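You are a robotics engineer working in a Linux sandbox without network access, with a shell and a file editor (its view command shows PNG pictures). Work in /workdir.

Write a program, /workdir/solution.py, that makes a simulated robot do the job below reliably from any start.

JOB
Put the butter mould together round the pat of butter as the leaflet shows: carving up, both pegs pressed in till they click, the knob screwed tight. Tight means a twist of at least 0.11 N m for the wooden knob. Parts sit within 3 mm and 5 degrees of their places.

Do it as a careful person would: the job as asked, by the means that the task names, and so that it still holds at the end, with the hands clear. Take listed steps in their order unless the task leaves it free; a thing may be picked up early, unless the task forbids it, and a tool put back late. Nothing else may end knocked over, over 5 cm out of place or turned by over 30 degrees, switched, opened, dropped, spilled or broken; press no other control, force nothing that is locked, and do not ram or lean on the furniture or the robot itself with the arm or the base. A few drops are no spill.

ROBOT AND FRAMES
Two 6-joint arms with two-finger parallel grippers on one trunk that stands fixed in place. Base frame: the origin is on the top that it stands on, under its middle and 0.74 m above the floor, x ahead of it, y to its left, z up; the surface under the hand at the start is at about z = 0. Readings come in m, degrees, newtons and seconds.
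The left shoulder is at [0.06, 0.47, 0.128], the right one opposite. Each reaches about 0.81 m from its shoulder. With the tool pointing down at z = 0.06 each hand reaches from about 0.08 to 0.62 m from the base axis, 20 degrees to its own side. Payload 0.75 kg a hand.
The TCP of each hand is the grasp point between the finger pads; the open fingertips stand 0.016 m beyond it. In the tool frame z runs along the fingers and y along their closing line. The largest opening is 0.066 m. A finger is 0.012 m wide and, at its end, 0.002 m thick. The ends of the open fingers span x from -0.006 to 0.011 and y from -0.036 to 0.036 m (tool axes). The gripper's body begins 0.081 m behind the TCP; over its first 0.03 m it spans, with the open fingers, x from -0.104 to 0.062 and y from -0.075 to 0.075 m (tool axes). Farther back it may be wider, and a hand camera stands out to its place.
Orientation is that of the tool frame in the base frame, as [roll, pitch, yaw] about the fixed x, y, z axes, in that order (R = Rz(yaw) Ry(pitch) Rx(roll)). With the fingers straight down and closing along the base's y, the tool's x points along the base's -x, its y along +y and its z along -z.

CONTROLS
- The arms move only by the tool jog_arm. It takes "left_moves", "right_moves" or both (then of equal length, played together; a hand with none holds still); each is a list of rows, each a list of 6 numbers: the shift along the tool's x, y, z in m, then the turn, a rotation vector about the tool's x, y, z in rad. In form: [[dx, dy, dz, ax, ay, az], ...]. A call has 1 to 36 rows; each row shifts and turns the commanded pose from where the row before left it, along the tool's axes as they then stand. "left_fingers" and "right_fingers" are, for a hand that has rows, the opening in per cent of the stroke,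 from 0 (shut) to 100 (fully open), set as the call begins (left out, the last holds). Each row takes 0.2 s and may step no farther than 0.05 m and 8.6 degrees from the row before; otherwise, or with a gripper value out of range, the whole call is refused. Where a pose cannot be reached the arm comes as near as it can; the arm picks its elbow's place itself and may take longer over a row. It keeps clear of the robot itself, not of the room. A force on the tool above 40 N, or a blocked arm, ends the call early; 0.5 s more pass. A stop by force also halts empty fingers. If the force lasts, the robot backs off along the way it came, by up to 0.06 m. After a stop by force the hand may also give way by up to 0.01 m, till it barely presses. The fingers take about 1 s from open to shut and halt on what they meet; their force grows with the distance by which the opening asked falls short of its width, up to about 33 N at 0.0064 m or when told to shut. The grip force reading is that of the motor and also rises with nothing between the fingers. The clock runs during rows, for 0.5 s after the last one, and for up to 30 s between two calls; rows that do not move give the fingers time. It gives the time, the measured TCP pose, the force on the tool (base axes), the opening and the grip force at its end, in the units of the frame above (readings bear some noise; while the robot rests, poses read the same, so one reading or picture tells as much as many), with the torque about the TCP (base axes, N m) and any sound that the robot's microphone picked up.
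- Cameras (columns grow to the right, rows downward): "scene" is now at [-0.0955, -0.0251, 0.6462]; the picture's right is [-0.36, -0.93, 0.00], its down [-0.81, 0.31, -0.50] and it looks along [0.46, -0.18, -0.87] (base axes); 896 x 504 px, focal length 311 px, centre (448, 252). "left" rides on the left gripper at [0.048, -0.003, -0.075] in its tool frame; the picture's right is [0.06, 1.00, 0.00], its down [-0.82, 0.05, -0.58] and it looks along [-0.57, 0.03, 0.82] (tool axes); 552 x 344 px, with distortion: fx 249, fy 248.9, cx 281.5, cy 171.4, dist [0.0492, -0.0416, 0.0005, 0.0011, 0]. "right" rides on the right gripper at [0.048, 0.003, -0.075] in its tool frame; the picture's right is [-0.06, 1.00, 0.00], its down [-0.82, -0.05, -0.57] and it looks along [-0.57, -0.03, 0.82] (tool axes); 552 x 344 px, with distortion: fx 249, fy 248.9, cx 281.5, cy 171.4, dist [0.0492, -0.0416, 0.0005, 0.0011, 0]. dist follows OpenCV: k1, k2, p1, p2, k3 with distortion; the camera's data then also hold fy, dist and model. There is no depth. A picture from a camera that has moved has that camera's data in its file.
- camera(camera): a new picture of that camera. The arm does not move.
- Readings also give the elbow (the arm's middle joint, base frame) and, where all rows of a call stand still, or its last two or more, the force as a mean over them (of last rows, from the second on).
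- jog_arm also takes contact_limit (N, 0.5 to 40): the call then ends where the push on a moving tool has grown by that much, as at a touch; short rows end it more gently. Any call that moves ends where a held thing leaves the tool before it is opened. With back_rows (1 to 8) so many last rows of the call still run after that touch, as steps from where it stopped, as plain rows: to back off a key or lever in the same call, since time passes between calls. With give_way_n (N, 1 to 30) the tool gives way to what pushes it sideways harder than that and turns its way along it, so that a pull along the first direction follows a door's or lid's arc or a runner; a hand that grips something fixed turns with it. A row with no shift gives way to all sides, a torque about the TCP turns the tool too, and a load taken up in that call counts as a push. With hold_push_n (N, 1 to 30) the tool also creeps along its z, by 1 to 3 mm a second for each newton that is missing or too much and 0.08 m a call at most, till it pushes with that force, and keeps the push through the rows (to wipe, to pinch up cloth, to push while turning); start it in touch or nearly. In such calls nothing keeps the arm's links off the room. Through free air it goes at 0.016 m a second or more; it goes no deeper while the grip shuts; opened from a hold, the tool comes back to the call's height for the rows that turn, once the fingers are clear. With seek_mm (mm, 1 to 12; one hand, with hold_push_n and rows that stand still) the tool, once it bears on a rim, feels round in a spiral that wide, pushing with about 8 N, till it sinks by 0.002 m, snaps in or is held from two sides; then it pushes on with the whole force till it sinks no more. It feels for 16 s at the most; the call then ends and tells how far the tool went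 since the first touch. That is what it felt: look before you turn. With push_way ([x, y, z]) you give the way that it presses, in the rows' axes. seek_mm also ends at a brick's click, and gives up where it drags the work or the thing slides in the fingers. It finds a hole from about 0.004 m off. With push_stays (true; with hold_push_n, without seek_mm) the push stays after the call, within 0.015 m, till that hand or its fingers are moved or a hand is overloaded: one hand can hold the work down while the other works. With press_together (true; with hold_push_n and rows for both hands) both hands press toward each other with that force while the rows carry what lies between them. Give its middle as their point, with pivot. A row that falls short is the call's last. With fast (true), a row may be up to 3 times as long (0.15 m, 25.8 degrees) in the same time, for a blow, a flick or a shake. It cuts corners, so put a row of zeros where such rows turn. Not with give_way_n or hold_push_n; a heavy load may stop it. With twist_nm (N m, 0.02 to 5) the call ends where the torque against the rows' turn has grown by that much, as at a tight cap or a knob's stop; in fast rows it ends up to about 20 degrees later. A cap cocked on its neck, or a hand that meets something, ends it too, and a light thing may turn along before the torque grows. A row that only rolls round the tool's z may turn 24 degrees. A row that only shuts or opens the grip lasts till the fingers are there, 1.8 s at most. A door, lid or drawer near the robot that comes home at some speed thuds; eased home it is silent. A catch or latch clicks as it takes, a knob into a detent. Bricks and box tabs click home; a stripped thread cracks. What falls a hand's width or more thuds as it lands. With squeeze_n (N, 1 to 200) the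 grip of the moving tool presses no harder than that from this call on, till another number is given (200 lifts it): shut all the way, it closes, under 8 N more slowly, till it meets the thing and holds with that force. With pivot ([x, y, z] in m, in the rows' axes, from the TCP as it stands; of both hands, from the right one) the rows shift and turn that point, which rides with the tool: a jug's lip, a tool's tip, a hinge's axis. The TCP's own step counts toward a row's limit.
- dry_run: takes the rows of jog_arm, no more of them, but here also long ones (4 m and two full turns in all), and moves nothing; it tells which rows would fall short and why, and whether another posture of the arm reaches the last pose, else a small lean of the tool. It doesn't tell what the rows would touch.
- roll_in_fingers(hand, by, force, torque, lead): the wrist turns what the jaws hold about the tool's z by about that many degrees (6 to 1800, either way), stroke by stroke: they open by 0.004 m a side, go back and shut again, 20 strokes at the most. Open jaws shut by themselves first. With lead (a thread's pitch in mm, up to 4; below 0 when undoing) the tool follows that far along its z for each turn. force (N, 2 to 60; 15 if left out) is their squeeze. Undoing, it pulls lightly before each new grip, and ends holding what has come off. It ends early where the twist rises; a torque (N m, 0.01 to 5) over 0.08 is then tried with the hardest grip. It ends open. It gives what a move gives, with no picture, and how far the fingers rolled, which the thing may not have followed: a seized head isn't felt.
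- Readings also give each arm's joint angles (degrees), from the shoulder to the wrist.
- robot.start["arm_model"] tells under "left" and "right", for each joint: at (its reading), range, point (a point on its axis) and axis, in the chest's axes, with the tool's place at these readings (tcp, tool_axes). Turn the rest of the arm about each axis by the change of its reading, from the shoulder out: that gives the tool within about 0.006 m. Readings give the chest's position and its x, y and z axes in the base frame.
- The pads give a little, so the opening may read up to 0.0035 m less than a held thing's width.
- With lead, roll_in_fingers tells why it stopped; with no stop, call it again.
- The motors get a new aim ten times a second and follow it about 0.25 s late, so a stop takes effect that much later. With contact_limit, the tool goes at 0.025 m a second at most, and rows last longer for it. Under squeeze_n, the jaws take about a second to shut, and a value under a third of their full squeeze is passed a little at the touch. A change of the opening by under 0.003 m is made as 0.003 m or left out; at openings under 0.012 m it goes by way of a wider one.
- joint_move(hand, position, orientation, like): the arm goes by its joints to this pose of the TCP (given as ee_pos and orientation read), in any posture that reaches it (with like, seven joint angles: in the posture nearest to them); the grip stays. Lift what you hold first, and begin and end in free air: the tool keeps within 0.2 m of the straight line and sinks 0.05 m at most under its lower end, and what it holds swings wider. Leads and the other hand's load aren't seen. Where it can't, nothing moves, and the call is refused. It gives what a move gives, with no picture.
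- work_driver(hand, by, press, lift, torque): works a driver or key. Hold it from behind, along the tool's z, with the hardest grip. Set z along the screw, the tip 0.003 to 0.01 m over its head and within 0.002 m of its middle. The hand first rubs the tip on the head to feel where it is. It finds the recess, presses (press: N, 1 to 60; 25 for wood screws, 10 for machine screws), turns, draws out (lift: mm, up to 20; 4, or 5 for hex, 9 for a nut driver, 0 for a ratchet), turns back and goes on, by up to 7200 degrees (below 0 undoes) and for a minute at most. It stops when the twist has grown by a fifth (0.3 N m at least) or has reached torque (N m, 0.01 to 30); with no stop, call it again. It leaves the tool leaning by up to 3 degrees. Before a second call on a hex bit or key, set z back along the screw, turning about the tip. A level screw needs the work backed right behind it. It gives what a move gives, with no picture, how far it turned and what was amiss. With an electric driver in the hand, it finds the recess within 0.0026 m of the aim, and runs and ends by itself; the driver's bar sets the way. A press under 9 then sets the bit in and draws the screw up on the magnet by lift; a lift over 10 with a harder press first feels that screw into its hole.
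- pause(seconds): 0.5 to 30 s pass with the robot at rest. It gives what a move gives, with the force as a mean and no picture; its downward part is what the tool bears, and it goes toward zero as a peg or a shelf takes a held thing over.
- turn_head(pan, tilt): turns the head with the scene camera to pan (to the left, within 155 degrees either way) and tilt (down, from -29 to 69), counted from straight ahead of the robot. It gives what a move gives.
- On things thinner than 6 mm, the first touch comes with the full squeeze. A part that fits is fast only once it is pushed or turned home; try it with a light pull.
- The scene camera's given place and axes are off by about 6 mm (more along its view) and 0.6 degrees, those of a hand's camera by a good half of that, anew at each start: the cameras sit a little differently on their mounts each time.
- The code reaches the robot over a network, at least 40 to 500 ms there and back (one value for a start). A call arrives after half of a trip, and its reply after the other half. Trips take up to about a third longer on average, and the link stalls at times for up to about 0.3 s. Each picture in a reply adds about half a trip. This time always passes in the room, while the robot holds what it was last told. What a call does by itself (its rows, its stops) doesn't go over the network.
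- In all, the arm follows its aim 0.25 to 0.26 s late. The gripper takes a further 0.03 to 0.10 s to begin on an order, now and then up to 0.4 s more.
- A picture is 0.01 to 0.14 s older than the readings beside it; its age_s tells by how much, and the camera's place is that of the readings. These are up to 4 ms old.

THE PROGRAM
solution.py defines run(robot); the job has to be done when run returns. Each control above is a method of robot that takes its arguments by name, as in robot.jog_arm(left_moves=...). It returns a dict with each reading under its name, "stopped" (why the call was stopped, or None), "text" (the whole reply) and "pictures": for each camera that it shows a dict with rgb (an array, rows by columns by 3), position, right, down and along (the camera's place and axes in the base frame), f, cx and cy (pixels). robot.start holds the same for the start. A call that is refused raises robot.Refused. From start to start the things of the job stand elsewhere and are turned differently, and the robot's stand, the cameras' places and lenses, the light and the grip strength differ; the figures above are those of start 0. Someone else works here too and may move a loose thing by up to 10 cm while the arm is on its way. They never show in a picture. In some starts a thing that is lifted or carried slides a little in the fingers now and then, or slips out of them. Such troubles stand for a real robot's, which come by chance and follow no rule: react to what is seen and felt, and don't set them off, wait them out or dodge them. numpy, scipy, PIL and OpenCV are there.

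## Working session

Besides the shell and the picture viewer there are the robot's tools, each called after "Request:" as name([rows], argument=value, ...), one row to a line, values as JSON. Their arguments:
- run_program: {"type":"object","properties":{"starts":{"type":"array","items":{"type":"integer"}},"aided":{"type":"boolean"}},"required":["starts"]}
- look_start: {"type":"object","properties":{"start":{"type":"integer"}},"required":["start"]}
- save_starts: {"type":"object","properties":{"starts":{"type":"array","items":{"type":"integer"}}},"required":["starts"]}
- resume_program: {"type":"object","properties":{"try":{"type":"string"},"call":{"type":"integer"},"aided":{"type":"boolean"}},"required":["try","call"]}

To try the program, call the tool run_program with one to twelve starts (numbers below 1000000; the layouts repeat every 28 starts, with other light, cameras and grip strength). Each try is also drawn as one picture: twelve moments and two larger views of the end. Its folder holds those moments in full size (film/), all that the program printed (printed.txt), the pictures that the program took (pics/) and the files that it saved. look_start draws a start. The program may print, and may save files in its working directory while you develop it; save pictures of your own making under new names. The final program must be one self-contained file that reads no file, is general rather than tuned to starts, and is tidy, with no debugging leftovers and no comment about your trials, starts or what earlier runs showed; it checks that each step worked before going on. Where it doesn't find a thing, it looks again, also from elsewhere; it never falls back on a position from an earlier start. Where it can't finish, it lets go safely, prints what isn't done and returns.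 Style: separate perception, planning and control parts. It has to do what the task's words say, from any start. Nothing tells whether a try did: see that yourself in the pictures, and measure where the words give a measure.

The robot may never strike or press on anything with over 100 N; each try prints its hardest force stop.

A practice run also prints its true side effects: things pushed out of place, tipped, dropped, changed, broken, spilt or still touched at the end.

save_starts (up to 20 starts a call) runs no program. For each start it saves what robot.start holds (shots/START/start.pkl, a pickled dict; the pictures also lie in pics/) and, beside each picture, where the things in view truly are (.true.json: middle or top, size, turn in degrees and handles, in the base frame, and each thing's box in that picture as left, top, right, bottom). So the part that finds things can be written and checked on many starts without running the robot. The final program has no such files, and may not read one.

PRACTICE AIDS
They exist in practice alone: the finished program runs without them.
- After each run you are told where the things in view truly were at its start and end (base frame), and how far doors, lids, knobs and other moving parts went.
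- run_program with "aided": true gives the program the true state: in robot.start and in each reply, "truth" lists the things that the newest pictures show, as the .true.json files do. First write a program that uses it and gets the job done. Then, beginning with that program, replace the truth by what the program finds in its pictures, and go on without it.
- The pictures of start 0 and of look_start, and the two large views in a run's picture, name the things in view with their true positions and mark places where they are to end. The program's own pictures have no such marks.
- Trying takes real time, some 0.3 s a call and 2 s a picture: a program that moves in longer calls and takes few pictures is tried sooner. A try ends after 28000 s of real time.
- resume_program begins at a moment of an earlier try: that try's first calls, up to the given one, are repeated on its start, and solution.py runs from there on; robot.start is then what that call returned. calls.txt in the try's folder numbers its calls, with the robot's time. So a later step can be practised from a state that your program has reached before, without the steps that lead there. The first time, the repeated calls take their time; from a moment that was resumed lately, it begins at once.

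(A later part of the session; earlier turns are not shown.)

```bash
cd /workdir && cat src/f_planning.py
```

```text
# ======================================================================
# Planning
# ======================================================================

# Ways to grip: a point on the surface, the way in, the closing line, the width, how deep the
# fingertips go, how far the grip may shift along the edge and in what steps, and the largest lean.
GRIPS = {
    "block": [((0, 0, 0), -Z, Y, 59, 7, 36, 12, 50)],
    "butter": [((0, 0, 0), -Z, Y, 54, 21, 16, 8, 60)],
    "side": [((0, 0, 0), -Z, Y, 12, 9.5, 36, 18, 60)],
    "end": [((0, 0, 0), -Z, X, 8, 10.5, 22, 11, 60)],
    "yoke": [((0, 0, 0), -Z, X, 16, 11, 30, 15, 60)]
    + [((8 * face, 0, -7), -face * X, Z, 14, 12, 28, 14, 40) for face in (1, -1)]
    + [((8 * face, 48 * leg, -27), -face * X, Y, 10, 12, 0, 1, 30) for face in (1, -1) for leg in (1, -1)],
    "peg": [((0, 0, 0), -Z, Y, 18, 14, 0, 1, 60)],
    "plate": [((0, 0, 0), -Z, Y, 58, 6.5, 36, 12, 50)],
    "knob": [((0, 0, 0), -Z, Y, 32, 15, 0, 1, 60)],
}


class Mouth:
    """An opening without a lead-in, which a part enters corner first.

    The part comes leaning, so that one corner is lowest. That corner dips into the opening well inside
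    its rim, slides against the walls and stays there while the part sinks and comes upright.
    """

    def __init__(self, height, depth, corner, lean, inset, beyond, sides=(1, -1)):
        self.height, self.depth, self.corner = height * MM, depth * MM, np.array(corner) * MM
        self.lean, self.inset, self.beyond = np.array(lean) * DEG, np.array(inset) * MM, np.array(beyond) * MM
        self.choices = list(itertools.product((1, -1) if lean[1] else [1], sides if lean[0] else [1]))

    def pose(self, signs, depth, lean=1, pressed=-1):
        """The part's pose in its seat's frame, with the chosen corner so far below the rim.

        `pressed` is -1 with the corner at its inset from the walls, and 1 with the corner aimed beyond them.
        """
        corner = self.corner * [*signs, 1]
        rotation = turn(self.lean * [-signs[1], signs[0], signs[0] * signs[1]] * lean)
        aside = pressed * (self.beyond if pressed > 0 else self.inset)
        return frame(rotation, corner + np.r_[aside * signs, self.height - depth] - rotation @ corner)

    def way_in(self, signs, dip):
        """The poses that catch the dipped corner at the walls, and those that then take the part down."""
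        caught = min(dip + 3 * MM, 0.7 * self.depth)
        return ([self.pose(signs, dip, 1, 1), self.pose(signs, caught, 0.8, 0.85)],
                [self.pose(signs, (caught + self.depth) / 2, 0.3, 0.5), self.pose(signs, self.depth, 0, 0)])

    def sunk(self, signs, pose):
        """How far below the rim the corner is, with the part at this pose in its seat's frame."""
        return self.height + self.corner[2] - carry(pose, self.corner[None] * [*signs, 1])[0, 2]


# The openings on each part's way into its seat: the height over the seat at which the part meets the rim, how
# deep it then goes, its corner, its lean, the corner's inset from the walls and how far beyond them it is aimed.
MOUTHS = {
    "block": [Mouth(4, 5.5, (49.5, 29.5, -12), (4, 2.5, 0), (3, 3), (2.5, 2.5))],
    "butter": [],
    "side": [Mouth(10, 9.5, (30, 4, -72), (18, 3, 1), (3, 3), (3, 3), sides=[-1])],
    "end": [Mouth(62, 14, (4, 34.5, -62), (4, 18, -1.3), (2.5, 2.2), (2.5, 1.5))],
    "yoke": [Mouth(20, 7, (0, 43, -34), (9, 0, 0), (0, -3), (0, -3)),
             Mouth(8, 9.5, (8, 0, -14), (0, 10, 0), (2.5, 0), (2.5, 0))],
    "peg": [],
    "plate": [Mouth(14, 5, (49, 29, -12), (4, 2.5, 0), (2.5, 2.5), (1.5, 1.5))],
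    "knob": [],
}

# How far above its seat a part is clear of the mould, and how much higher it waits.
ENTRY = {"butter": 0, "peg": 81 * MM, "knob": 6 * MM, **{kind: ways[0].height for kind, ways in MOUTHS.items() if ways}}
HOVER = 16 * MM

# How far a part rises out of its rack, and how far above its seat it is let go.
RISE = {"end": 0.03, "peg": 0.05}
LET_GO = {"end": 2.5 * MM, "plate": 9 * MM, "peg": 4.5 * MM}

# How far a seated part's upper corners may be seen off their places, where that is not as for the boards.
SEATED = {"block": (3, 3, 2.5), "butter": (2.5, 2.5, 4.5), "peg": (4, 4, 4), "plate": (3.5, 3.5, 6), "knob": (5, 5, 5.5)}

# How far the hand turns either way from the middle of a screwing stroke, in degrees.
SWEEP = 140

RELAY_COST, HANDOVER_COST = 8, 12

# How far a hand's camera looks aside from the fingers' line to see just past their tips.
SIGHT = 21 * DEG


class Grasp:
    """The tool's pose in a part's frame, the part's width between the fingers and how wide they come."""

    def __init__(self, tool, width, gap=14 * MM, cost=0.0):
        self.tool, self.width, self.cost = tool, width, cost
        self.opening = min(FULL_OPENING, width + gap)
        self.release = min(FULL_OPENING, width + 6 * MM)


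class Route:
    """The (arm, grasp) pairs that hold a part in turn, to its seat or to a stop on the table."""

    def __init__(self, cost=np.inf, part=None, seat=None, holds=(), stop=None):
        self.cost, self.part, self.seat, self.holds, self.stop = cost, part, seat, holds, stop

    def __lt__(self, other):
        return self.cost < other.cost


def first(items):
    return items[0]


@functools.lru_cache(None)
def grasps_of(kind, cramped=False):
    """The grasps of a kind of part, the best first; for cramped places also shallow and narrow ones."""
    found = []
    styles = [(1, 14, 0)] + cramped * [(1, 8, 2), (0.6, 14, 3), (0.6, 8, 5)]
    for point, way, closing, width, depth, reach, step, most in GRIPS[kind]:
        for shift, lean, side, (share, gap, price) in itertools.product(
                span(reach, step), span(most, 10) * DEG, (1, -1), styles):
            z = turn(closing * lean) @ way
            rotation = np.array([np.cross(side * closing, z), side * closing, z]).T
            deep = share * depth - 3 * abs(np.sin(lean))
            tip = point + np.cross(closing, way) * shift + way * deep + (z - way * np.cos(lean)) * min(5, deep / 2)
            middle = X * FINGER_END[0] if kind == "knob" else 0
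            tool = frame(rotation, tip * MM - rotation @ (FINGER_END - middle))
            price += (lean / (35 * DEG)) ** 2 + (shift / (1.1 * step)) ** 2 + abs(point[1]) / 12
            found.append(Grasp(tool, width * MM, gap * MM, price))
    return sorted(found, key=lambda grasp: grasp.cost)


def clearance(points, room, things, far=0.03):
    """The least room that the points have to spare from the things."""
    least = far
    for shape, pose in things:
        local = (points - pose[:3, 3]) @ pose[:3, :3]
        near = ((local > shape.bounds[0] - far) & (local < shape.bounds[1] + far)).all(1)
        if near.any():
            least = min(least, (box_distance(local[near], shape.boxes) - room[near]).min())
    return least


def hand_clearance(tool, opening, things, far=0.03):
    _, points, room = hand_model(round(opening, 3))
    return clearance(carry(tool, points), room, things, far)


def arm_at(arm, tool, opening):
    """The hand and the forearm as things that are in the way."""
    elbow, wrist, _ = arm.kinematics.chain(arm.kinematics.solve(tool))
    along = unit(elbow - wrist)
    across = unit(np.cross(along, Z))
    return [hand_at(tool, opening), (FOREARM, frame(np.array([along, across, np.cross(along, across)]).T, wrist))]


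def backed(tool, distance):
    return shifted(tool, -tool[:3, 2] * distance)


def strain(arm, tool):
    """A cost for the arm's posture at this pose: high when stretched or twisted, infinite out of reach."""
    q = arm.calibration.read_angles(arm.kinematics.solve(tool))
    if not (arm.kinematics.within_limits(q) and arm.kinematics.solve(tool)[2] > Kinematics.LOW[2]):
        return np.inf
    elbow, forearm, wrist, roll = q[2:] / DEG
    stretch = (max(0, 60 - elbow) / 25) ** 2 + (max(0, 46 - elbow) / 6) ** 2
    return stretch + (forearm / 70) ** 2 + (max(0, 35 - wrist) / 15) ** 2 + (roll / 200) ** 2


def crowding(room):
    return np.inf if room < 0.5 * MM else (2 * MM / room) ** 1.5


def aimed(arm, target, tilt, lean, spin, distance):
    """A tool pose whose camera looks at the target past the fingertips; angles from the arm's own line."""
    toward = target - arm.kinematics.shoulder
    rotation = (turn(Z * np.arctan2(toward[1], toward[0])) @ turn(-Y * tilt * DEG) @ turn(X * lean * DEG)
                @ np.diag([-1.0, 1, -1]) @ turn(Z * spin * DEG))
    return looking(arm, rotation, target, distance)


def looking(arm, rotation, target, distance):
    sight = arm.calibration.mount[:3, 3] + distance * turn(-Y * SIGHT) @ Z
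    return frame(rotation, target - rotation @ sight)


def travel(q, other):
    """About how far the hand moves between two postures."""
    return np.abs(q - other) @ [0.6, 0.6, 0.5, 0.25, 0.25, 0.12]


def postures_between(q, other):
    return list(np.linspace(q, other, int(travel(q, other) / 0.015) + 2)[1:-1])


def detour(start, end, free):
    """Postures round what blocks the straight way, from random trees that grow at both ends; None if there are none."""
    chance, trees = np.random.default_rng(0), ([[start]], [[end]])

    def linked(q, other):
        return all(map(free, postures_between(q, other)))

    for k in range(600):
        grown, other = trees[k % 2], trees[1 - k % 2]
        aim = start + (end - start) * chance.random() + chance.normal(size=6) * [15, 15, 20, 30, 25, 40] * DEG
        branch = min(grown, key=lambda b: travel(b[-1], aim))
        q = branch[-1] + (aim - branch[-1]) * min(1, 0.15 / travel(branch[-1], aim))
        if free(q) and linked(branch[-1], q):
            grown.append(branch + [q])
            across = min(other, key=lambda b: travel(b[-1], q))
            if linked(q, across[-1]):
                corners, path = (grown[-1] + across[::-1])[::1 - 2 * (k % 2)], [start]
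                while len(corners) > 1:
                    skip = next(n for n in range(len(corners) - 1, 0, -1) if n == 1 or linked(corners[0], corners[n]))
                    path += postures_between(corners[0], corners[skip]) + [corners[skip]]
                    corners = corners[skip:]
                return path
    return None


def doubt(information, arms):
    """How unsure a fit with this information leaves the points at the ends of the arms, above all in height."""
    covariance = np.linalg.inv(information + weights(spread([2, 2, 4], 2)))
    return np.sqrt(np.mean([np.diag(lever(arm) @ covariance @ lever(arm).T)[:3] @ [1, 1, 3] for arm in arms]))


class Planner:
    """Chooses arms, grasps and paths."""

    def __init__(self, world, arms):
        self.world, self.arms = world, arms

    def other(self, arm):
        return self.arms[arm is self.arms[0]]

    def obstacles(self, *but):
        return self.world.things(*but) + [TABLE, STANDS]

    def beside(self, arm):
        """The other arm and what it holds."""
        other = self.other(arm)
        held = [(other.part.shape, other.tool @ other.grip)] if other.part else []
        return arm_at(other, other.tool, other.opening) + held

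    # ---- paths

    def load(self, arm, opening=None):
        """Points of the hand and of what it holds, in the tool's frame, with the room they need."""
        _, points, room = hand_model(round(arm.opening if opening is None else opening, 3))
        if arm.part is None:
            return points, room
        held = carry(arm.grip, arm.part.shape.skin)
        return np.r_[points, held], np.r_[room, np.zeros(len(held))]

    def raised(self, arm, q, height, points):
        """Postures from q upward till all the points are above the height."""
        path = [q]
        while len(path) < 30:
            tool = arm.kinematics.forward(path[-1])
            if carry(tool, points)[:, 2].min() >= height:
                break
            step = arm.kinematics.solve(shifted(tool, Z * 0.015))
            if step[2] < min(path[-1][2], 45 * DEG) or step[4] > 115 * DEG:
                step = path[-1] - np.eye(6)[1] * 0.015 / np.linalg.norm(tool[:3, 3] - arm.kinematics.shoulder)
            path.append(step)
        return path

    def path(self, arm, goal):
        """Postures that take the arm and what it holds through free air to the goal."""
        points, room = self.load(arm)
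        things = self.obstacles() + self.beside(arm)
        start, end = arm.kinematics.solve(arm.tool), arm.kinematics.solve(goal)
        ends = [(pose, clearance(carry(pose, points), room, things)) for pose in (arm.tool, goal)]

        def free(q):
            tool = arm.kinematics.forward(q)
            needed = min([margin] + [there - MM + 0.25 * apart(tool, pose)[0] for pose, there in ends])
            return clearance(carry(tool, points), room, things) > needed - (0.02 - margin) / 3

        for margin in (0.02, 0.008):
            for height in (0, 0.09, 0.12, 0.15, 0.19, 0.24, 0.3):
                up, down = self.raised(arm, start, height, points), self.raised(arm, end, height, points)
                path = up + postures_between(up[-1], down[-1]) + down[::-1]
                if all(map(free, path)):
                    return path
            path = detour(start, end, lambda q: arm.kinematics.within_limits(q) and free(q))
            if path:
                return path
        raise Trouble(f"the {arm.name} arm has no free path")

    def view(self, arm, target, like=None, distance=0.2):
        """A pose from which the arm's camera sees the target, turned as `like` if that can be."""
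        poses = [aimed(arm, target, tilt, 0, spin, distance) for tilt in (0, 15, 30, 45)
                 for spin in range(-150, 151, 50)]
        if like is not None:
            poses.append(looking(arm, like[:3, :3], target, distance))
        things = self.obstacles()
        costs = [0.3 * strain(arm, pose) + (0 if like is None else 2 * apart(pose, like)[1]) for pose in poses]
        for k in np.argsort(costs):
            if np.isfinite(costs[k]) and hand_clearance(poses[k], FULL_OPENING, things) > 0.015:
                return poses[k]
        if distance > 0.3:
            raise Trouble(f"the {arm.name} arm cannot look there")
        return self.view(arm, target, like, distance + 0.04)

    def watch(self, holder, tools):
        """A pose from which the free arm's camera best measures the held part on the mould, at the first tool pose."""
        arm, base, shape = self.other(holder), self.world.base, holder.part.shape
        pose, (mould, members) = tools[0] @ holder.grip, self.world.mould()
        feet = carry(pose, box_points(shape.bounds, 1)[::2])
        target = 0.3 * carry(pose, shape.bounds.mean(0)[None])[0] + 0.4 * feet.mean(0) + 0.3 * base.pose[:3, 3]
        holding = [thing for tool in tools + [shifted(tools[0], Z * 0.03)]
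                   for thing in arm_at(holder, tool, holder.opening)] + [(shape, pose)]
        obstacles, camera, options = self.obstacles(), copy.copy(arm.picture), []
        toward = target - arm.kinematics.shoulder
        for swing, slant, spin in itertools.product(span(60, 30), (35, 50, 65), span(180, 60)[1:]):
            rotation = (turn(Z * (np.arctan2(toward[1], toward[0]) + swing * DEG)) @ turn(-Y * slant * DEG)
                        @ np.diag([-1.0, 1, -1]) @ turn(Z * spin * DEG) @ turn(Y * SIGHT))
            for distance in (0.2, 0.24, 0.29):
                view = looking(arm, rotation, target, distance)
                cost = strain(arm, view)
                if (cost < 6 and hand_clearance(view, FULL_OPENING, holding) > 0.025
                        and hand_clearance(view, FULL_OPENING, obstacles) > 0.015):
                    options.append((cost, view))
                    break
        best, hidden = (np.inf, None), self.world.things(*members) + [hand_at(tools[0], holder.opening)]
        for cost, view in sorted(options, key=first)[:40]:
            camera.pose = view @ arm.calibration.mount
            unsure = np.hypot(doubt(telling(camera, shape, pose, hidden + [(mould, base.pose)]), feet - pose[:3, 3]),
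                              doubt(telling(camera, mould, base.pose, hidden + [(shape, pose)]), feet - base.pose[:3, 3]))
            best = min(best, (unsure * (1 + cost / 20), view), key=first)
        dbg("watch", len(options), best[0] / MM)
        if best[1] is None:
            raise Trouble(f"the {arm.name} arm cannot watch")
        return best[1]

    # ---- grasps

    def lift_of(self, part, pose):
        """How far the part must rise from this pose to be clear of what is round it."""
        points, things = carry(pose, part.shape.skin), self.obstacles(part)
        return next((lift for lift in np.arange(0.015, 0.11, 0.005)
                     if clearance(points + Z * lift, 0 * points[:, 0], things) > 0.008), 0.11)

    def pick(self, arm, part, grasp, pose=None):
        """The cost of taking the part so, where it is or at the given pose, and the tool's pose for it."""
        pose = part.pose if pose is None else pose
        things, options = self.obstacles(part) + [(part.shape, pose)], []
        for alike in ALIKE[part.kind] if part.shape.profile is not None else ROUND[:1]:
            tool = pose @ alike @ grasp.tool
            if tool[2, 2] < -0.4 and abs(tool[2, 1]) < 0.3:
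                options.append((strain(arm, tool) + 0.3 * strain(arm, shifted(tool, Z * RISE.get(part.kind, 0.02))), tool))
        best = (np.inf, None)
        for cost, tool in sorted(options, key=first):
            if cost < best[0]:
                poses = [backed(tool, back) for back in (0, 0.015, 0.035)]
                cost += crowding(min(hand_clearance(pose, grasp.opening, things) for pose in poses))
                best = min(best, (cost, tool), key=first)
        return best

    def corners(self, arm, tool, place, mouth):
        """The corners with which a part, held with the tool so, can enter the mouth, with their costs; best first."""
        seat, options = self.world.base.pose @ place, []
        for signs in mouth.choices:
            pose = seat @ mouth.pose(signs, 0) @ tool
            cost = strain(arm, pose) + 0.5 * strain(arm, shifted(pose, Z * HOVER)) + 3 * (1 + pose[2, 2])
            options.append((cost, signs))
        return sorted(options)

    def put(self, arm, part, grasp, seat):
        """The cost of seating the part with this grasp, and the part's pose in the base's frame then."""
        options = []
        for alike in ALIKE[part.kind]:
            tool = self.world.base.pose @ seat @ alike @ grasp.tool
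            if tool[2, 2] < (-0.99 if part.kind == "knob" else -0.55) and np.isfinite(strain(arm, tool)):
                entries = [self.corners(arm, grasp.tool, seat @ alike, mouth)[0][0] for mouth in MOUTHS[part.kind]]
                entry = max(entries or [strain(arm, shifted(tool, Z * (ENTRY[part.kind] + HOVER)))])
                options.append((strain(arm, tool) + 0.5 * entry, tool, seat @ alike))
        best, things = (np.inf, None), self.obstacles(part)
        for cost, tool, place in sorted(options, key=first):
            if cost < best[0]:
                tool = shifted(tool, Z * LET_GO.get(part.kind, 0))
                cost += min(crowding(hand_clearance(tool, grasp.release, things) + MM), 100)
                best = min(best, (cost, place), key=first)
        return best

    def meeting(self, giver, given, taker, taken):
        """Where a part can pass from one grasp to the other: the cost and the part's pose."""
        way_a, way_b, best = given.tool[:3, 2], taken.tool[:3, 2], (np.inf, None)
        if not -0.45 < way_a @ way_b < 0.6 or apart(given.tool, taken.tool)[0] < 0.035:
            return best
        room = hand_clearance(taken.tool, taken.opening, [hand_at(given.tool, given.opening)])
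        if room < 0.008:
            return best
        across, down = unit(way_b - way_a), unit(way_a + way_b)
        local = np.array([np.cross(across, -down), across, -down]).T
        facing = turn(Z * np.pi * (taker.name == "left"))
        middle = (given.tool[:3, 3] + taken.tool[:3, 3]) / 2
        for x, tip, swing in itertools.product((0.22, 0.3), (0, 20, -20), (0, 20)):
            rotation = turn(-Y * swing * DEG) @ turn(X * tip * DEG) @ facing @ local.T
            pose = frame(rotation, np.array([x, 0, 0.22]) - rotation @ middle)
            cost = strain(giver, pose @ given.tool) + strain(taker, pose @ taken.tool) + 0.03 / room
            best = min(best, (cost, pose), key=first)
        return best

    def free_spots(self, part, lying=EYE):
        """Poses on level ground with room round them, in reach of both arms; the best first."""
        things = self.world.things(part)[1:] + [STANDS, (Solid(SHAPES["board"].boxes[1:]), self.world.board)]
        found = []
        for x, y, yaw in itertools.product(span(0.2, 0.02) + 0.32, span(0.3, 0.02),
                                           [0] if part.shape.profile is not None else range(0, 180, 30)):
            pose = laid(part.shape, lying, yaw * DEG, [x, y, 0])
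            corners = carry(pose, box_points(part.shape.bounds + [[-0.008], [0.008]], 0.03))
            ground = ground_height(corners, self.world.board)
            if np.ptp(ground) == 0:
                room = clearance(corners + Z * ground[0], 0 * ground, things, 0.04)
                if room > 0.012:
                    found.append((np.hypot(x - 0.1, 1.5 * y) - 5 * room, shifted(pose, Z * ground[0])))
        return [pose for _, pose in sorted(found, key=first)]

    # ---- routes

    def starts(self, part, pose=None, cramped=False):
        """The ways to take the part, as cost, arm and grasp; the best first."""
        if part.holder is not None and pose is None:
            return [(0, part.holder, part.holder.grasp())]
        options = [(self.pick(arm, part, grasp, pose)[0] + grasp.cost, arm, grasp)
                   for arm in self.arms for grasp in grasps_of(part.kind, cramped)]
        return sorted([option for option in options if np.isfinite(option[0])], key=first)

    def direct(self, part, starts, seat):
        best = Route()
        for cost, arm, grasp in starts:
            if cost < best.cost:
                best = min(best, Route(cost + self.put(arm, part, grasp, seat)[0], part, seat, [(arm, grasp)]))
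        return best

    def by_table(self, part, starts, seat):
        """One hand puts the part down upright, to be taken again."""
        best, stops = Route(), [] if part.kind in RACKED else self.free_spots(part)
        for stop in stops[:6] + stops[6::len(stops) // 12 + 1]:
            for alike in ALIKE[part.kind] if part.shape.profile is None else ROUND[:1]:
                cost, hold = min([(cost + self.pick(arm, part, grasp, stop @ alike)[0], (arm, grasp))
                                  for cost, arm, grasp in starts[:12]], key=first)
                if cost + RELAY_COST < best.cost:
                    onward = self.direct(part, self.starts(part, stop @ alike), seat)
                    best = min(best, Route(cost + RELAY_COST + onward.cost, part, seat, [hold], stop @ alike))
            if best.cost < RELAY_COST + 6:
                break
        return best

    def by_hands(self, part, starts, seat):
        """The part goes from hand to hand, and back if need be."""
        ends = [(self.put(arm, part, g, seat)[0] + g.cost, arm, g) for arm in self.arms for g in grasps_of(part.kind)]
        pairs = [(a[0] + b[0], a[1:], b[1:]) for a in starts for b in ends if np.isfinite(b[0])]
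        best = Route()
        for cost, one, last in sorted(pairs, key=first):
            if one[0] is not last[0] and cost + HANDOVER_COST < best.cost:
                best = min(best, Route(cost + HANDOVER_COST + self.meeting(*one, *last)[0], part, seat, [one, last]))
        for cost, one, last in sorted(pairs, key=first)[:400:8]:
            for grasp in grasps_of(part.kind)[::3] if one[0] is last[0] and cost + 2 * HANDOVER_COST < best.cost else ():
                middle = self.other(one[0]), grasp
                more = self.meeting(*one, *middle)[0]
                if np.isfinite(more):
                    more += self.meeting(*middle, *last)[0] + 2 * HANDOVER_COST
                    best = min(best, Route(cost + more, part, seat, [one, middle, last]))
        return best

    def route(self, parts, seats):
        """The cheapest way of one of the parts into one of the seats."""
        best = Route()
        for cramped in (False, True):
            starts = [self.starts(part, cramped=cramped) for part in parts]
            for way, price in ((self.direct, 0), (self.by_table, RELAY_COST), (self.by_hands, HANDOVER_COST)):
                for (part, options), seat in itertools.product(zip(parts, starts), seats):
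                    if options and options[0][0] + price + 3 * (price > 0) < best.cost:
                        best = min(best, way(part, options, seat))
            if best.cost < 25:
                break
        if not np.isfinite(best.cost):
            raise Trouble(f"the hands cannot bring the {parts[0].kind} to its place")
        return best
```

```bash
cd /workdir && for r in runs/050_*; do echo == $r; grep -E "MISHAP|EVENT|risen|twists|stroke" $r/dbg.txt | cut -c1-220; done
```

```text
== runs/050_start33
145 EVENT jog_arm stopped in row 6 (right hand): the held thing left the tool; the commanded pose is now the measured one None
146 MISHAP the right arm was stopped: stopped in row 6 (right hand): the held thing left the tool; the commanded pose is now the measured one
195 MISHAP the hands cannot bring the side to its place
199 MISHAP the hands cannot bring the side to its place
203 MISHAP the hands cannot bring the side to its place
207 MISHAP the hands cannot bring the side to its place
== runs/050_start35
495 EVENT jog_arm None snap
543 EVENT jog_arm None snap
626 risen 0.26 -0.24
644 stroke 0 False 0.02 3.69 30.6 [ 0.53 -0.15  0.23]
652 stroke 1 False 140.14 3.69 30.6 [ 0.09 -0.98 -0.15]
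660 stroke 2 False 140.23 3.69 30.6 [ 0.22 -0.22 -1.35]
668 stroke 3 False 140.33 3.69 30.8 [ 0.05 -0.32 -1.15]
676 stroke 4 False 140.43 3.69 30.6 [ 0.19 -0.36 -2.16]
684 stroke 5 False 140.23 3.69 30.6 [-0.06 -0.74 -2.15]
692 stroke 6 False 140.43 3.69 30.6 [ 0.17 -0.15 -2.76]
693 EVENT jog_arm stopped in row 4 (left hand): the torque grew by the amount asked; the commanded pose is now the measured one None
697 stroke 7 True -121.78 3.69 30.8 [ 0.39  0.43 -2.66]
699 twists [0.   0.   0.21 0.22] idle [ 0.04  0.02  0.03  0.03  0.07  0.    0.04  0.02  0.02  0.01  0.05  0.03 -0.01  0.05  0.08  0.03  0.02  0.02  0.05  0.03  0.    0.02 -0.01  0.02  0.07]
== runs/050_start36
50 MISHAP the hands' cameras do not see the base where it was
93 MISHAP the hands' cameras do not see the base where it was
609 EVENT jog_arm None snap
672 EVENT jog_arm None snap
779 risen 0.26 0.5
799 stroke 0 False 0.09 4.13 30.4 [ 1.38 -0.2  -2.35]
807 stroke 1 False 141.62 4.13 30.7 [ 0.81  0.53 -0.95]
815 stroke 2 False 141.82 4.13 30.4 [ 0.01  1.99 -2.02]
823 stroke 3 False 141.8 4.13 30.7 [ 0.86  1.13 -2.95]
831 stroke 4 False 141.71 4.13 30.7 [ 0.26  1.27 -1.64]
839 stroke 5 False 141.61 4.13 30.4 [ 1.34  0.8  -2.03]
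847 stroke 6 False 141.83 4.13 30.7 [ 0.38  1.26 -2.62]
848 EVENT jog_arm stopped in row 4 (right hand): the torque grew by the amount asked; the commanded pose is now the measured one None
852 stroke 7 True -115.55 4.13 30.7 [ 0.49  1.25 -2.9 ]
854 twists [0.   0.   0.19 0.2 ] idle [ 0.04  0.03  0.03  0.1   0.08  0.03  0.    0.05  0.05  0.01  0.04  0.07  0.05  0.02  0.04  0.06  0.03  0.05  0.03  0.03  0.01  0.03 -0.02  0.01  0.04]
== runs/050_start37
461 EVENT jog_arm None snap
513 EVENT jog_arm None snap
649 risen 0.32 0.07
667 stroke 0 False 0.08 3.79 30.4 [ 1.03  0.81 -0.69]
675 stroke 1 False 139.88 3.79 30.4 [-0.09  1.49 -1.48]
683 stroke 2 False 140.28 3.79 30.7 [ 0.14  0.59 -0.89]
691 stroke 3 False 140.08 3.79 30.4 [ 0.45  0.5  -3.49]
699 stroke 4 False 140.08 3.79 30.7 [ 1.64  0.93 -2.79]
707 stroke 5 False 139.97 3.79 30.4 [-0.05  0.41 -5.29]
715 stroke 6 False 140.47 3.79 30.4 [ 1.15  0.51 -2.59]
716 EVENT jog_arm stopped in row 4 (right hand): the torque grew by the amount asked; the commanded pose is now the measured one None
720 stroke 7 True -119.53 3.79 30.4 [-0.17  0.99 -3.58]
722 twists [0.   0.   0.23 0.2 ] idle [ 0.04  0.05  0.07  0.04  0.02  0.03  0.06  0.04  0.06 -0.02  0.05  0.04  0.04  0.04  0.08  0.    0.06  0.07  0.06  0.05  0.03  0.05  0.    0.07  0.01]
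== runs/050_start38
474 EVENT jog_arm None snap
531 EVENT jog_arm None snap
588 MISHAP the knob is not where it was
649 risen 0.3 0.25
670 stroke 0 False 0.06 4.61 30.5 [ 0.04 -0.52 -0.48]
678 stroke 1 False 147.86 4.61 30.5 [-0.03  0.2  -0.07]
686 stroke 2 False 147.46 4.61 30.5 [ 0.25  0.56 -0.56]
694 stroke 3 False 147.55 4.61 30.5 [ 0.24  0.38 -2.76]
702 stroke 4 False 147.54 4.61 30.7 [ 0.51  0.31 -0.16]
710 stroke 5 False 147.64 4.61 30.5 [ 0.27  0.48 -3.06]
718 stroke 6 False 147.55 4.61 30.5 [ 0.38  0.47 -3.85]
722 EVENT jog_arm stopped in row 5 (right hand): the torque grew by the amount asked; the commanded pose is now the measured one None
726 stroke 7 True 109.35 4.61 30.5 [ 0.04 -0.62 -1.06]
728 twists [0.   0.   0.24 0.33] idle [ 0.04 -0.02  0.07  0.03  0.04  0.02  0.07  0.04  0.05  0.06  0.04  0.04  0.03  0.07  0.05  0.04  0.04  0.05  0.07  0.05  0.01  0.03  0.04 -0.01  0.04  0.01  0.07  0.06]
== runs/050_start40
106 EVENT jog_arm stopped in row 7 (left hand): the held thing left the tool; the commanded pose is now the measured one None
107 MISHAP the left arm was stopped: stopped in row 7 (left hand): the held thing left the tool; the commanded pose is now the measured one
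199 EVENT anchor refused it found no way there; nothing moved
200 MISHAP the side cannot be gripped as planned
213 MISHAP the side is not where it was
224 EVENT anchor refused it found no way there; nothing moved
229 MISHAP the side cannot be gripped as planned
242 MISHAP the side is not where it was
== runs/050_start41
493 EVENT jog_arm None snap
575 EVENT jog_arm None snap
652 risen 0.24 0.18
671 stroke 0 False -0.02 5.0 30.7 [ 0.53 -0.27  2.07]
679 stroke 1 False 139.44 5.0 30.7 [ 0.15  0.   -1.68]
687 stroke 2 False 139.63 5.0 30.4 [ 0.47 -1.    0.16]
695 stroke 3 False 139.92 5.0 30.7 [ 0.97 -0.35 -0.73]
703 stroke 4 False 140.03 5.0 30.4 [ 0.92 -0.12  0.08]
711 stroke 5 False 139.92 5.0 30.4 [ 0.15 -0.96 -3.75]
719 stroke 6 False 140.4 5.0 30.7 [ 1.08 -0.16 -2.33]
720 EVENT jog_arm stopped in row 3 (left hand): the torque grew by the amount asked; the commanded pose is now the measured one None
724 stroke 7 True -122.55 5.0 30.7 [-0.03  0.04 -4.86]
726 twists [0.   0.   0.22 0.23] idle [0.04 0.08 0.03 0.04 0.07 0.02 0.02 0.03 0.02 0.02 0.04 0.04 0.06 0.02 0.02 0.01 0.04 0.07 0.07 0.02 0.03 0.01 0.03 0.04 0.02]
== runs/050_start43
58 MISHAP the block is not where it was
495 EVENT jog_arm None snap
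552 EVENT jog_arm None snap
649 MISHAP the plate does not sit in its place
667 MISHAP the plate cannot be gripped as planned
674 MISHAP the hands cannot bring the plate to its place
678 MISHAP the hands cannot bring the plate to its place
== runs/050_start45
183 EVENT jog_arm stopped in row 7 (right hand): the held thing left the tool; the commanded pose is now the measured one None
184 MISHAP the right arm was stopped: stopped in row 7 (right hand): the held thing left the tool; the commanded pose is now the measured one
514 EVENT jog_arm None snap
566 EVENT jog_arm None snap
643 risen 0.33 0.25
662 stroke 0 False 0.02 4.52 30.4 [ 0.24 -0.03  0.3 ]
670 stroke 1 False 140.21 4.52 30.6 [ 0.37 -0.09  0.2 ]
678 stroke 2 False 140.21 4.52 30.4 [ 0.97 -0.51 -0.07]
686 stroke 3 False 140.21 4.52 30.4 [ 0.34  0.53 -2.5 ]
694 stroke 4 False 140.22 4.52 30.7 [ 0.39  0.12 -2.8 ]
702 stroke 5 False 140.21 4.52 30.4 [-0.11  0.56 -3.82]
710 stroke 6 False 140.32 4.52 30.7 [ 0.4   0.11 -3.4 ]
711 EVENT jog_arm stopped in row 3 (left hand): the torque grew by the amount asked; the commanded pose is now the measured one None
715 stroke 7 True -122.53 4.52 30.4 [ 0.64 -0.23 -3.37]
717 twists [0.   0.   0.19 0.24] idle [ 0.04  0.    0.04  0.04  0.01  0.05  0.06  0.06  0.03  0.04  0.04  0.02  0.06 -0.02  0.04  0.02  0.01  0.07  0.02  0.07  0.05  0.03  0.07  0.03  0.11]
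== runs/050_start48
513 EVENT jog_arm None snap
571 EVENT jog_arm None snap
674 risen 0.18 0.29
693 stroke 0 False 0.07 3.64 30.8 [ 1.57  0.47 -0.54]
701 stroke 1 False 139.87 3.64 30.5 [ 0.97  0.25 -0.24]
709 stroke 2 False 139.87 3.64 30.5 [-0.32  0.47 -1.44]
717 stroke 3 False 140.37 3.64 30.2 [ 1.05  0.21 -1.34]
725 stroke 4 False 140.27 3.64 30.5 [ 0.62 -0.1  -2.35]
733 stroke 5 False 140.07 3.64 30.8 [ 0.61  0.27 -3.14]
741 stroke 6 False 140.37 3.64 30.5 [ 1.07  0.46 -3.34]
742 EVENT jog_arm stopped in row 3 (right hand): the torque grew by the amount asked; the commanded pose is now the measured one None
746 stroke 7 True -121.93 3.64 30.5 [ 1.05  0.23 -3.24]
748 twists [0.   0.   0.19 0.29] idle [0.04 0.05 0.02 0.06 0.04 0.05 0.04 0.07 0.04 0.01 0.04 0.05 0.07 0.01 0.01 0.02 0.02 0.03 0.04 0.01 0.04 0.05 0.05 0.03 0.09]
== runs/050_start50
476 EVENT jog_arm None snap
532 EVENT jog_arm None snap
638 risen 0.31 0.56
657 stroke 0 False 0.03 4.01 30.6 [ 0.82  0.3  -2.6 ]
665 stroke 1 False 139.9 4.01 30.6 [ 0.93  0.19 -2.06]
673 stroke 2 False 140.29 4.01 30.7 [ 0.91  0.09 -2.58]
681 stroke 3 False 139.89 4.01 30.4 [ 0.74  0.3  -3.76]
689 stroke 4 False 140.09 4.01 30.7 [ 0.24  0.43 -4.19]
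697 stroke 5 False 140.09 4.01 30.6 [ 0.25  0.73 -4.59]
705 stroke 6 False 139.89 4.01 30.6 [ 0.56  0.72 -5.18]
706 EVENT jog_arm stopped in row 4 (right hand): the torque grew by the amount asked; the commanded pose is now the measured one None
710 stroke 7 True -117.53 4.01 30.6 [ 0.18  1.04 -5.59]
712 twists [0.   0.   0.19 0.17] idle [ 0.04  0.01 -0.01  0.03  0.    0.03  0.04  0.05  0.04  0.05  0.02  0.02 -0.01  0.04  0.05  0.01  0.01  0.01  0.03  0.05  0.02  0.05 -0.01  0.06  0.03]
== runs/050_start54
490 EVENT jog_arm None snap
543 EVENT jog_arm None snap
622 risen 0.46 0.42
642 stroke 0 False 0.1 4.44 30.7 [-0.52 -1.31  0.1 ]
650 stroke 1 False 140.11 4.44 30.4 [ 0.02 -0.21  0.37]
658 stroke 2 False 140.31 4.44 30.7 [-0.1  -0.39 -0.12]
666 stroke 3 False 140.31 4.44 30.4 [ 0.13 -0.37 -0.54]
674 stroke 4 False 140.11 4.44 30.4 [ 0.29 -0.05 -0.34]
682 stroke 5 False 140.12 4.44 30.7 [-0.31 -0.38 -2.83]
690 stroke 6 False 140.42 4.44 30.4 [-0.43  0.01 -2.32]
691 EVENT jog_arm stopped in row 4 (right hand): the torque grew by the amount asked; the commanded pose is now the measured one None
695 stroke 7 True -117.81 4.44 30.4 [ 0.43 -0.07 -2.84]
697 twists [0.   0.   0.18 0.19] idle [ 0.04  0.03  0.05  0.06  0.03  0.04 -0.01  0.02  0.05  0.07  0.04  0.01  0.01  0.07  0.01  0.02 -0.01  0.04  0.03  0.08  0.02  0.05  0.07  0.06  0.02]
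```

```bash
cd /workdir && cat src/e_observer.py src/d_world.py
```

```text
class Observer:
    """Keeps the world up to date from the cameras' pictures."""

    # The least merit of a part found in a survey; the least quality of a fit that is believed, and of one that
    # only shows its thing to be there.
    FOUND, SEEN, GLIMPSED = 0.6, 0.55, 0.4

    def __init__(self, world, arms):
        self.world, self.arms = world, arms

    def hands(self, looker, but=None):
        """The other hand and the held parts, as things that hide others from an arm's camera."""
        return ([hand_at(arm.tool, arm.opening) for arm in self.arms if arm is not looker]
                + [(arm.part.shape, arm.tool @ arm.grip) for arm in self.arms if arm.part not in (None, but)])

    # ---- the whole table

    def scene(self, data):
        """A survey of the scene camera's picture, with the camera's pose set right by the work board."""
        picture = Picture(data)
        survey = Survey(picture)
        seen = survey.board().pose
        if self.world.board is None:
            self.world.set_board(seen)
        picture.pose = self.world.board @ inverse(seen) @ picture.pose
        return survey

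    def confirmed(self, survey, part):
        """Whether the part is where it was, or at least hidden there."""
        others = self.world.things(part)
        if survey.picture.in_sight(carry(part.pose, part.shape.core), others).mean() < 0.5:
            return True
        fit = survey.near(part.shape, part.pose, survey.likeness(part.kind, others), others)
        dbg("confirm", part.kind, fit.quality, difference(fit.pose, part.pose) / spread(1, 1))
        return fit.quality > self.FOUND and apart(fit.pose, part.pose)[0] < 6 * MM

    def take_stock(self, survey):
        """Confirms where the loose parts lie, and looks for those that are not there."""
        world = self.world
        missing = [part for part in world.loose() if part.pose is None or not self.confirmed(survey, part)]
        for part in missing:
            part.pose = None
        for part in missing:
            others = world.things()
            fits = [survey.find(part.kind, world.board, others)]
            if part.doubted and part is not world.base and world.base.pose is not None:
                likeness = survey.likeness(part.kind, [])
                fits += [survey.near(part.shape, place, likeness, others) for place in world.props(part.kind)]
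            fit = max(fits, key=lambda f: f.quality)
            dbg("find", part.kind, *[f.quality for f in fits], fit.pose is not None and difference(fit.pose, np.eye(4)) / spread(1, 1))
            if fit.quality > self.FOUND:
                part.pose, part.propped = fit.pose, fit is not fits[0]
                if part is world.base:
                    world.move_base(fit.pose)

    def calibration_view(self, arm, surveyed):
        """Looks at the base and learns from it how the arm's readings are off."""
        world, calibration = self.world, arm.calibration
        picture = arm.look()
        grid = pose_grid(world.base.pose, [span(0.048, 0.004)] * 2 + [span(0.012, 0.012)],
                         np.outer(span(9 * DEG, 3 * DEG), Z))
        fit = best_fit(picture, world.base.shape, grid, weights(spread(20, 5)), world.things(world.base), 3, 5)
        dbg("calibrate", arm.name, fit.quality, difference(fit.pose, world.base.pose) / spread(1, 1))
        if fit.quality > 0.5:
            calibration.board_redness = picture.board_redness(world.board, world.things())
            calibration.views.append((arm.read, inverse(picture.pose) @ fit.pose))
            world.base.pose = fit_joints([each.calibration for each in self.arms], surveyed)

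    # ---- one part

    def spot(self, arm, part, reach, least, guesses=None):
        """Measures a part that should lie within `reach` of where it was last seen."""
        picture, fits, step = arm.look(), [], max(1.5 * MM, reach / 8)
        twist = [0] if part.shape.profile is not None else span(reach / MM * 0.5 * DEG, step / MM * DEG)
        others = self.world.things(part) + self.hands(arm, part)
        for guess in guesses or [part.pose]:
            grid = pose_grid(guess, [span(reach, step)] * 2 + [span(4 * MM * bool(part.holder), 2 * MM)],
                             np.outer(twist, Z))
            fits.append(best_fit(picture, part.shape, grid, weights(spread([8, 8, 3], [1.5, 1.5, 6])), others,
                                 step / MM))
        fit = max(fits, key=lambda f: f.quality)
        dbg("spot", part.kind, fit.quality, fit.count, difference(fit.pose, part.pose) / spread(1, 1))
        part.doubted = fit.quality < least
        if part.doubted:
            raise Trouble(f"the {part.kind} is not where it was")
        part.pose = fit.pose

    def in_hand(self, arm, slack=3 * MM):
        """Measures how the held part sits in the fingers."""
        picture = arm.look()
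        fit = fit_held(picture, arm.part.shape, arm.tool, arm.centred_grip(), slack,
                       self.world.things() + self.hands(arm, arm.part))
        dbg("held", fit.quality, fit.count, difference(inverse(arm.tool) @ fit.pose, arm.grip) / spread(1, 1))
        if fit.quality > self.SEEN:
            arm.grip = inverse(arm.tool) @ fit.pose

    # ---- a part and the mould

    def fit_mould(self, picture, others):
        mould, members = self.world.mould()
        grid = pose_grid(self.world.base.pose, [span(8 * MM, 2 * MM)] * 2 + [span(3 * MM, 3 * MM)],
                         np.outer(span(2 * DEG, DEG), Z))
        return best_fit(picture, mould, grid, weights(spread([5, 5, 3], [1, 1, 2])),
                        self.world.things(*members) + others, 2)

    def combine(self, part, pose, prior, fits):
        """Moves the base to where both hands' cameras see it, and returns the part's pose then.

        `fits` holds the mould's and the part's fit for each camera, that of the working hand first.
        """
        dbg("fits", *[f"{fit.quality:.2f}/{fit.count}" for pair in fits for fit in pair])
        for name, pair, least in zip(("mould", part.kind), zip(*fits), (self.GLIMPSED, self.SEEN)):
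            if max(fit.quality for fit in pair) < least:
                raise Trouble(f"the {name} is not to be seen where it should be")
        base, pose = fuse([levelled(self.world.base.pose, BASE_TOP), pose],
                          [weights(spread([5, 5, 2], [0.7, 0.7, 2])), prior],
                          list(zip(fits, (spread(0.01, 0.01), spread(3, 0.7)))))
        dbg("base", difference(base, self.world.base.pose) / spread(1, 1))
        self.world.move_base(base)
        return pose

    def sight(self, arm, watcher, slack=3 * MM):
        """Measures the held part against the mould."""
        part, pictures, fits = arm.part, [arm.look(), watcher.look()], []
        tool, grip = arm.tool, arm.centred_grip()
        for picture, hand in zip(pictures, ([], [hand_at(tool, arm.opening)])):
            fits.append([self.fit_mould(picture, hand + [(part.shape, tool @ grip)]),
                         fit_held(picture, part.shape, tool, grip, slack + 2 * MM * len(hand),
                                  self.world.things() + hand)])
        if part.kind == "knob" and fits[0][1].quality > self.SEEN:
            fits[1][1] = Fit(None)
        prior = grip_prior(tool, tool @ grip, spread([4, 0.5, 4], [0.7, 6, 0.7]))
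        grip = inverse(tool) @ self.combine(part, tool @ grip, prior, fits)
        dbg("grip", difference(grip, arm.grip) / spread(1, 1))
        arm.grip = grip

    def inspect(self, arm, watcher, part, place):
        """The measured pose of a part that should be at a place in the mould."""
        world, fits = self.world, []
        for looker in (arm, watcher):
            picture, hands = looker.look(), self.hands(looker)
            mould = self.fit_mould(picture, hands + [(part.shape, world.base.pose @ place)])
            base = mould.pose if mould.quality > self.SEEN else world.base.pose
            grid = pose_grid(base @ place, [span(3 * MM, 1.5 * MM)] * 2 + [span(6 * MM, 1.5 * MM) + 3 * MM])
            fits.append([mould, best_fit(picture, part.shape, grid, weights(spread([2, 2, 3], 2)),
                                         world.things(part) + hands)])
        return self.combine(part, world.base.pose @ place, weights(spread([2, 2, 4], 2)), fits)

    def risen(self, part, height):
        """Whether a seated part shows better so far above its seat than in it."""
        gains = []
        for arm in self.arms:
            picture, hands = arm.look(), self.hands(arm)
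            mould = self.fit_mould(picture, hands + [(part.shape, shifted(part.pose, Z * height))])
            seat = (mould.pose if mould.quality > self.GLIMPSED else self.world.base.pose) @ part.seat
            picture.warm = None
            low, high = (best_fit(picture, part.shape, pose_grid(pose, [span(1.5 * MM, 1.5 * MM)] * 3),
                                  weights(spread(1, 1.5)), self.world.things(part) + hands)
                         for pose in (seat, shifted(seat, Z * height)))
            gains.append(high.quality - low.quality)
        dbg("risen", *gains)
        return max(gains) > 0.1


class Part:
    """What is known of a part: where it is, and whether it is in a hand, in its seat or propped up by a rack or so."""

    def __init__(self, kind, pose=None, propped=False):
        self.kind, self.shape, self.pose, self.propped = kind, SHAPES[kind], pose, propped
        self.seat = self.holder = None
        self.doubted = False


class World:
    """The things on the table as last seen."""

    LOOSE = ("base", "butter", "plate", "block", "yoke", "yoke", "knob")

    def __init__(self):
        self.board = None
        self.parts = [Part(kind) for kind in self.LOOSE]
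        self.parts += [Part(kind, propped=True) for kind in RACKED for _ in RACKED[kind]]
        self.base = self.parts[0]

    def of_kind(self, kind):
        return [part for part in self.parts if part.kind == kind]

    def loose(self):
        """The parts that lie about by themselves, or may do so."""
        return [part for part in self.parts
                if part.seat is None and part.holder is None and (part.doubted or not part.propped)]

    def set_board(self, pose):
        self.board = levelled(pose, BOARD_TOP)
        for kind in RACKED:
            for part, place in zip(self.of_kind(kind), RACKED[kind]):
                if part.propped:
                    part.pose = self.board @ place

    def move_base(self, pose):
        """Takes the seated parts along."""
        self.base.pose = pose
        for part in self.parts:
            if part.seat is not None:
                part.pose = pose @ part.seat

    def move_all(self, motion):
        """Moves all but the base."""
        self.board = motion @ self.board
        for part in self.parts[1:]:
            if part.pose is not None:
                part.pose = motion @ part.pose

    def mould(self):
        """The base with the boards that are seated in it as one shape, and the parts that make it up."""
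        parts = [part for part in self.parts if part.seat is not None and part.kind in ("block", "side", "end")]
        return Group([(self.base.shape, np.eye(4))] + [(part.shape, part.seat) for part in parts]), [self.base] + parts

    def open_seats(self, kind):
        return [seat for seat in SEATS[kind] if all(apart(part.seat, seat)[0] > 0.02 for part in self.of_kind(kind)
                                                    if part.seat is not None)]

    def props(self, kind):
        """The free places in racks and in the mould where a part of this kind can stand."""
        places = [self.board @ place for place in RACKED.get(kind, [])]
        places += [self.base.pose @ seat for seat in self.open_seats(kind)]
        return [place for place in places if all(part.pose is None or apart(part.pose, place)[0] > 0.02
                                                 for part in self.of_kind(kind))]

    def things(self, *but):
        """Shapes and poses of all that stands on the table."""
        return ([(SHAPES["board"], self.board), (LEAFLET[0], self.board @ LEAFLET[1])]
                + [(part.shape, part.pose) for part in self.parts
                   if part.pose is not None and part.holder is None and part not in but])


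def levelled(pose, height):
    return frame(turn(Z * np.arctan2(pose[1, 0], pose[0, 0])), [pose[0, 3], pose[1, 3], height])


class Calibration:
    """How an arm's true joint angles and its camera's true mount differ from the readings."""

    MOUNTS = {"left": frame(turn([-0.4901, -0.4604, 1.4583]), [0.0478, -0.0028, -0.0743]),
              "right": frame(turn([-0.4695, -0.4968, 1.5731]), [0.048, 0.0031, -0.0744])}
    PRIOR = np.array([2.5] * 6 + [0.7] * 3) * DEG

    def __init__(self, name, kinematics):
        self.kinematics = kinematics
        self.read_mount = self.mount = self.MOUNTS[name]
        self.terms = np.zeros(9)
        self.views = []
        self.board_redness = None

    def error(self, q, terms=None):
        """True less read angles: an offset for each joint, and a sag for the three that carry weight."""
        terms = self.terms if terms is None else terms
        upper, fore, hand = np.sin(np.cumsum([q[1] + Kinematics.BEND, q[2] - Kinematics.BEND, q[4]]))
        sag = terms[6:] * [upper + 0.6 * fore + 0.2 * hand - 1, fore + 0.4 * hand - 1, hand]
        return terms[:6] + [0, sag[0], sag[1], 0, sag[2], 0]

    def true_angles(self, read_pose, terms=None):
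        q = self.kinematics.solve(read_pose)
        return q + self.error(q, terms)

    def read_angles(self, q):
        return q - self.error(q - self.error(q))

    def fit_mount(self, data, opening):
        """Finds the camera's place on the hand from a picture of the open fingers."""
        picture = Picture(data)
        picture.pose = self.read_mount
        grid = pose_grid(np.eye(4), [span(9 * MM, MM)] * 3)
        fit = best_fit(picture, finger_shape(opening), grid, weights(spread(3, 0.25)))
        dbg("mount", fit.quality, difference(fit.pose, np.eye(4)) / spread(1, 1))
        if fit.quality > 0.5:
            self.mount = inverse(fit.pose) @ self.read_mount


def fit_joints(calibrations, base):
    """Fits the arms' joint errors and the base's pose to all views of the base; returns that pose."""
    def base_pose(x):
        return nudged(base, np.r_[x[-3:-1], 0, 0, 0, x[-1]])

    def misses(x):
        out = [x[-3:] / [0.01, 0.01, 2 * DEG]]
        for calibration, terms in zip(calibrations, x[:-3].reshape(-1, 9)):
            out.append(terms / calibration.PRIOR)
            for read_pose, seen in calibration.views:
                tool = calibration.kinematics.forward(calibration.true_angles(read_pose, terms))
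                out.append(difference(tool @ calibration.mount @ seen, base_pose(x)) / spread(0.7, 0.15))
        return np.concatenate(out)

    guess = np.r_[np.concatenate([c.terms for c in calibrations]), np.zeros(3)]
    x = least_squares(misses, guess, x_scale=0.01).x
    x = least_squares(misses, x, x_scale=0.01, loss="cauchy", f_scale=3).x
    for calibration, terms in zip(calibrations, x[:-3].reshape(-1, 9)):
        calibration.terms = terms
    return base_pose(x)
```

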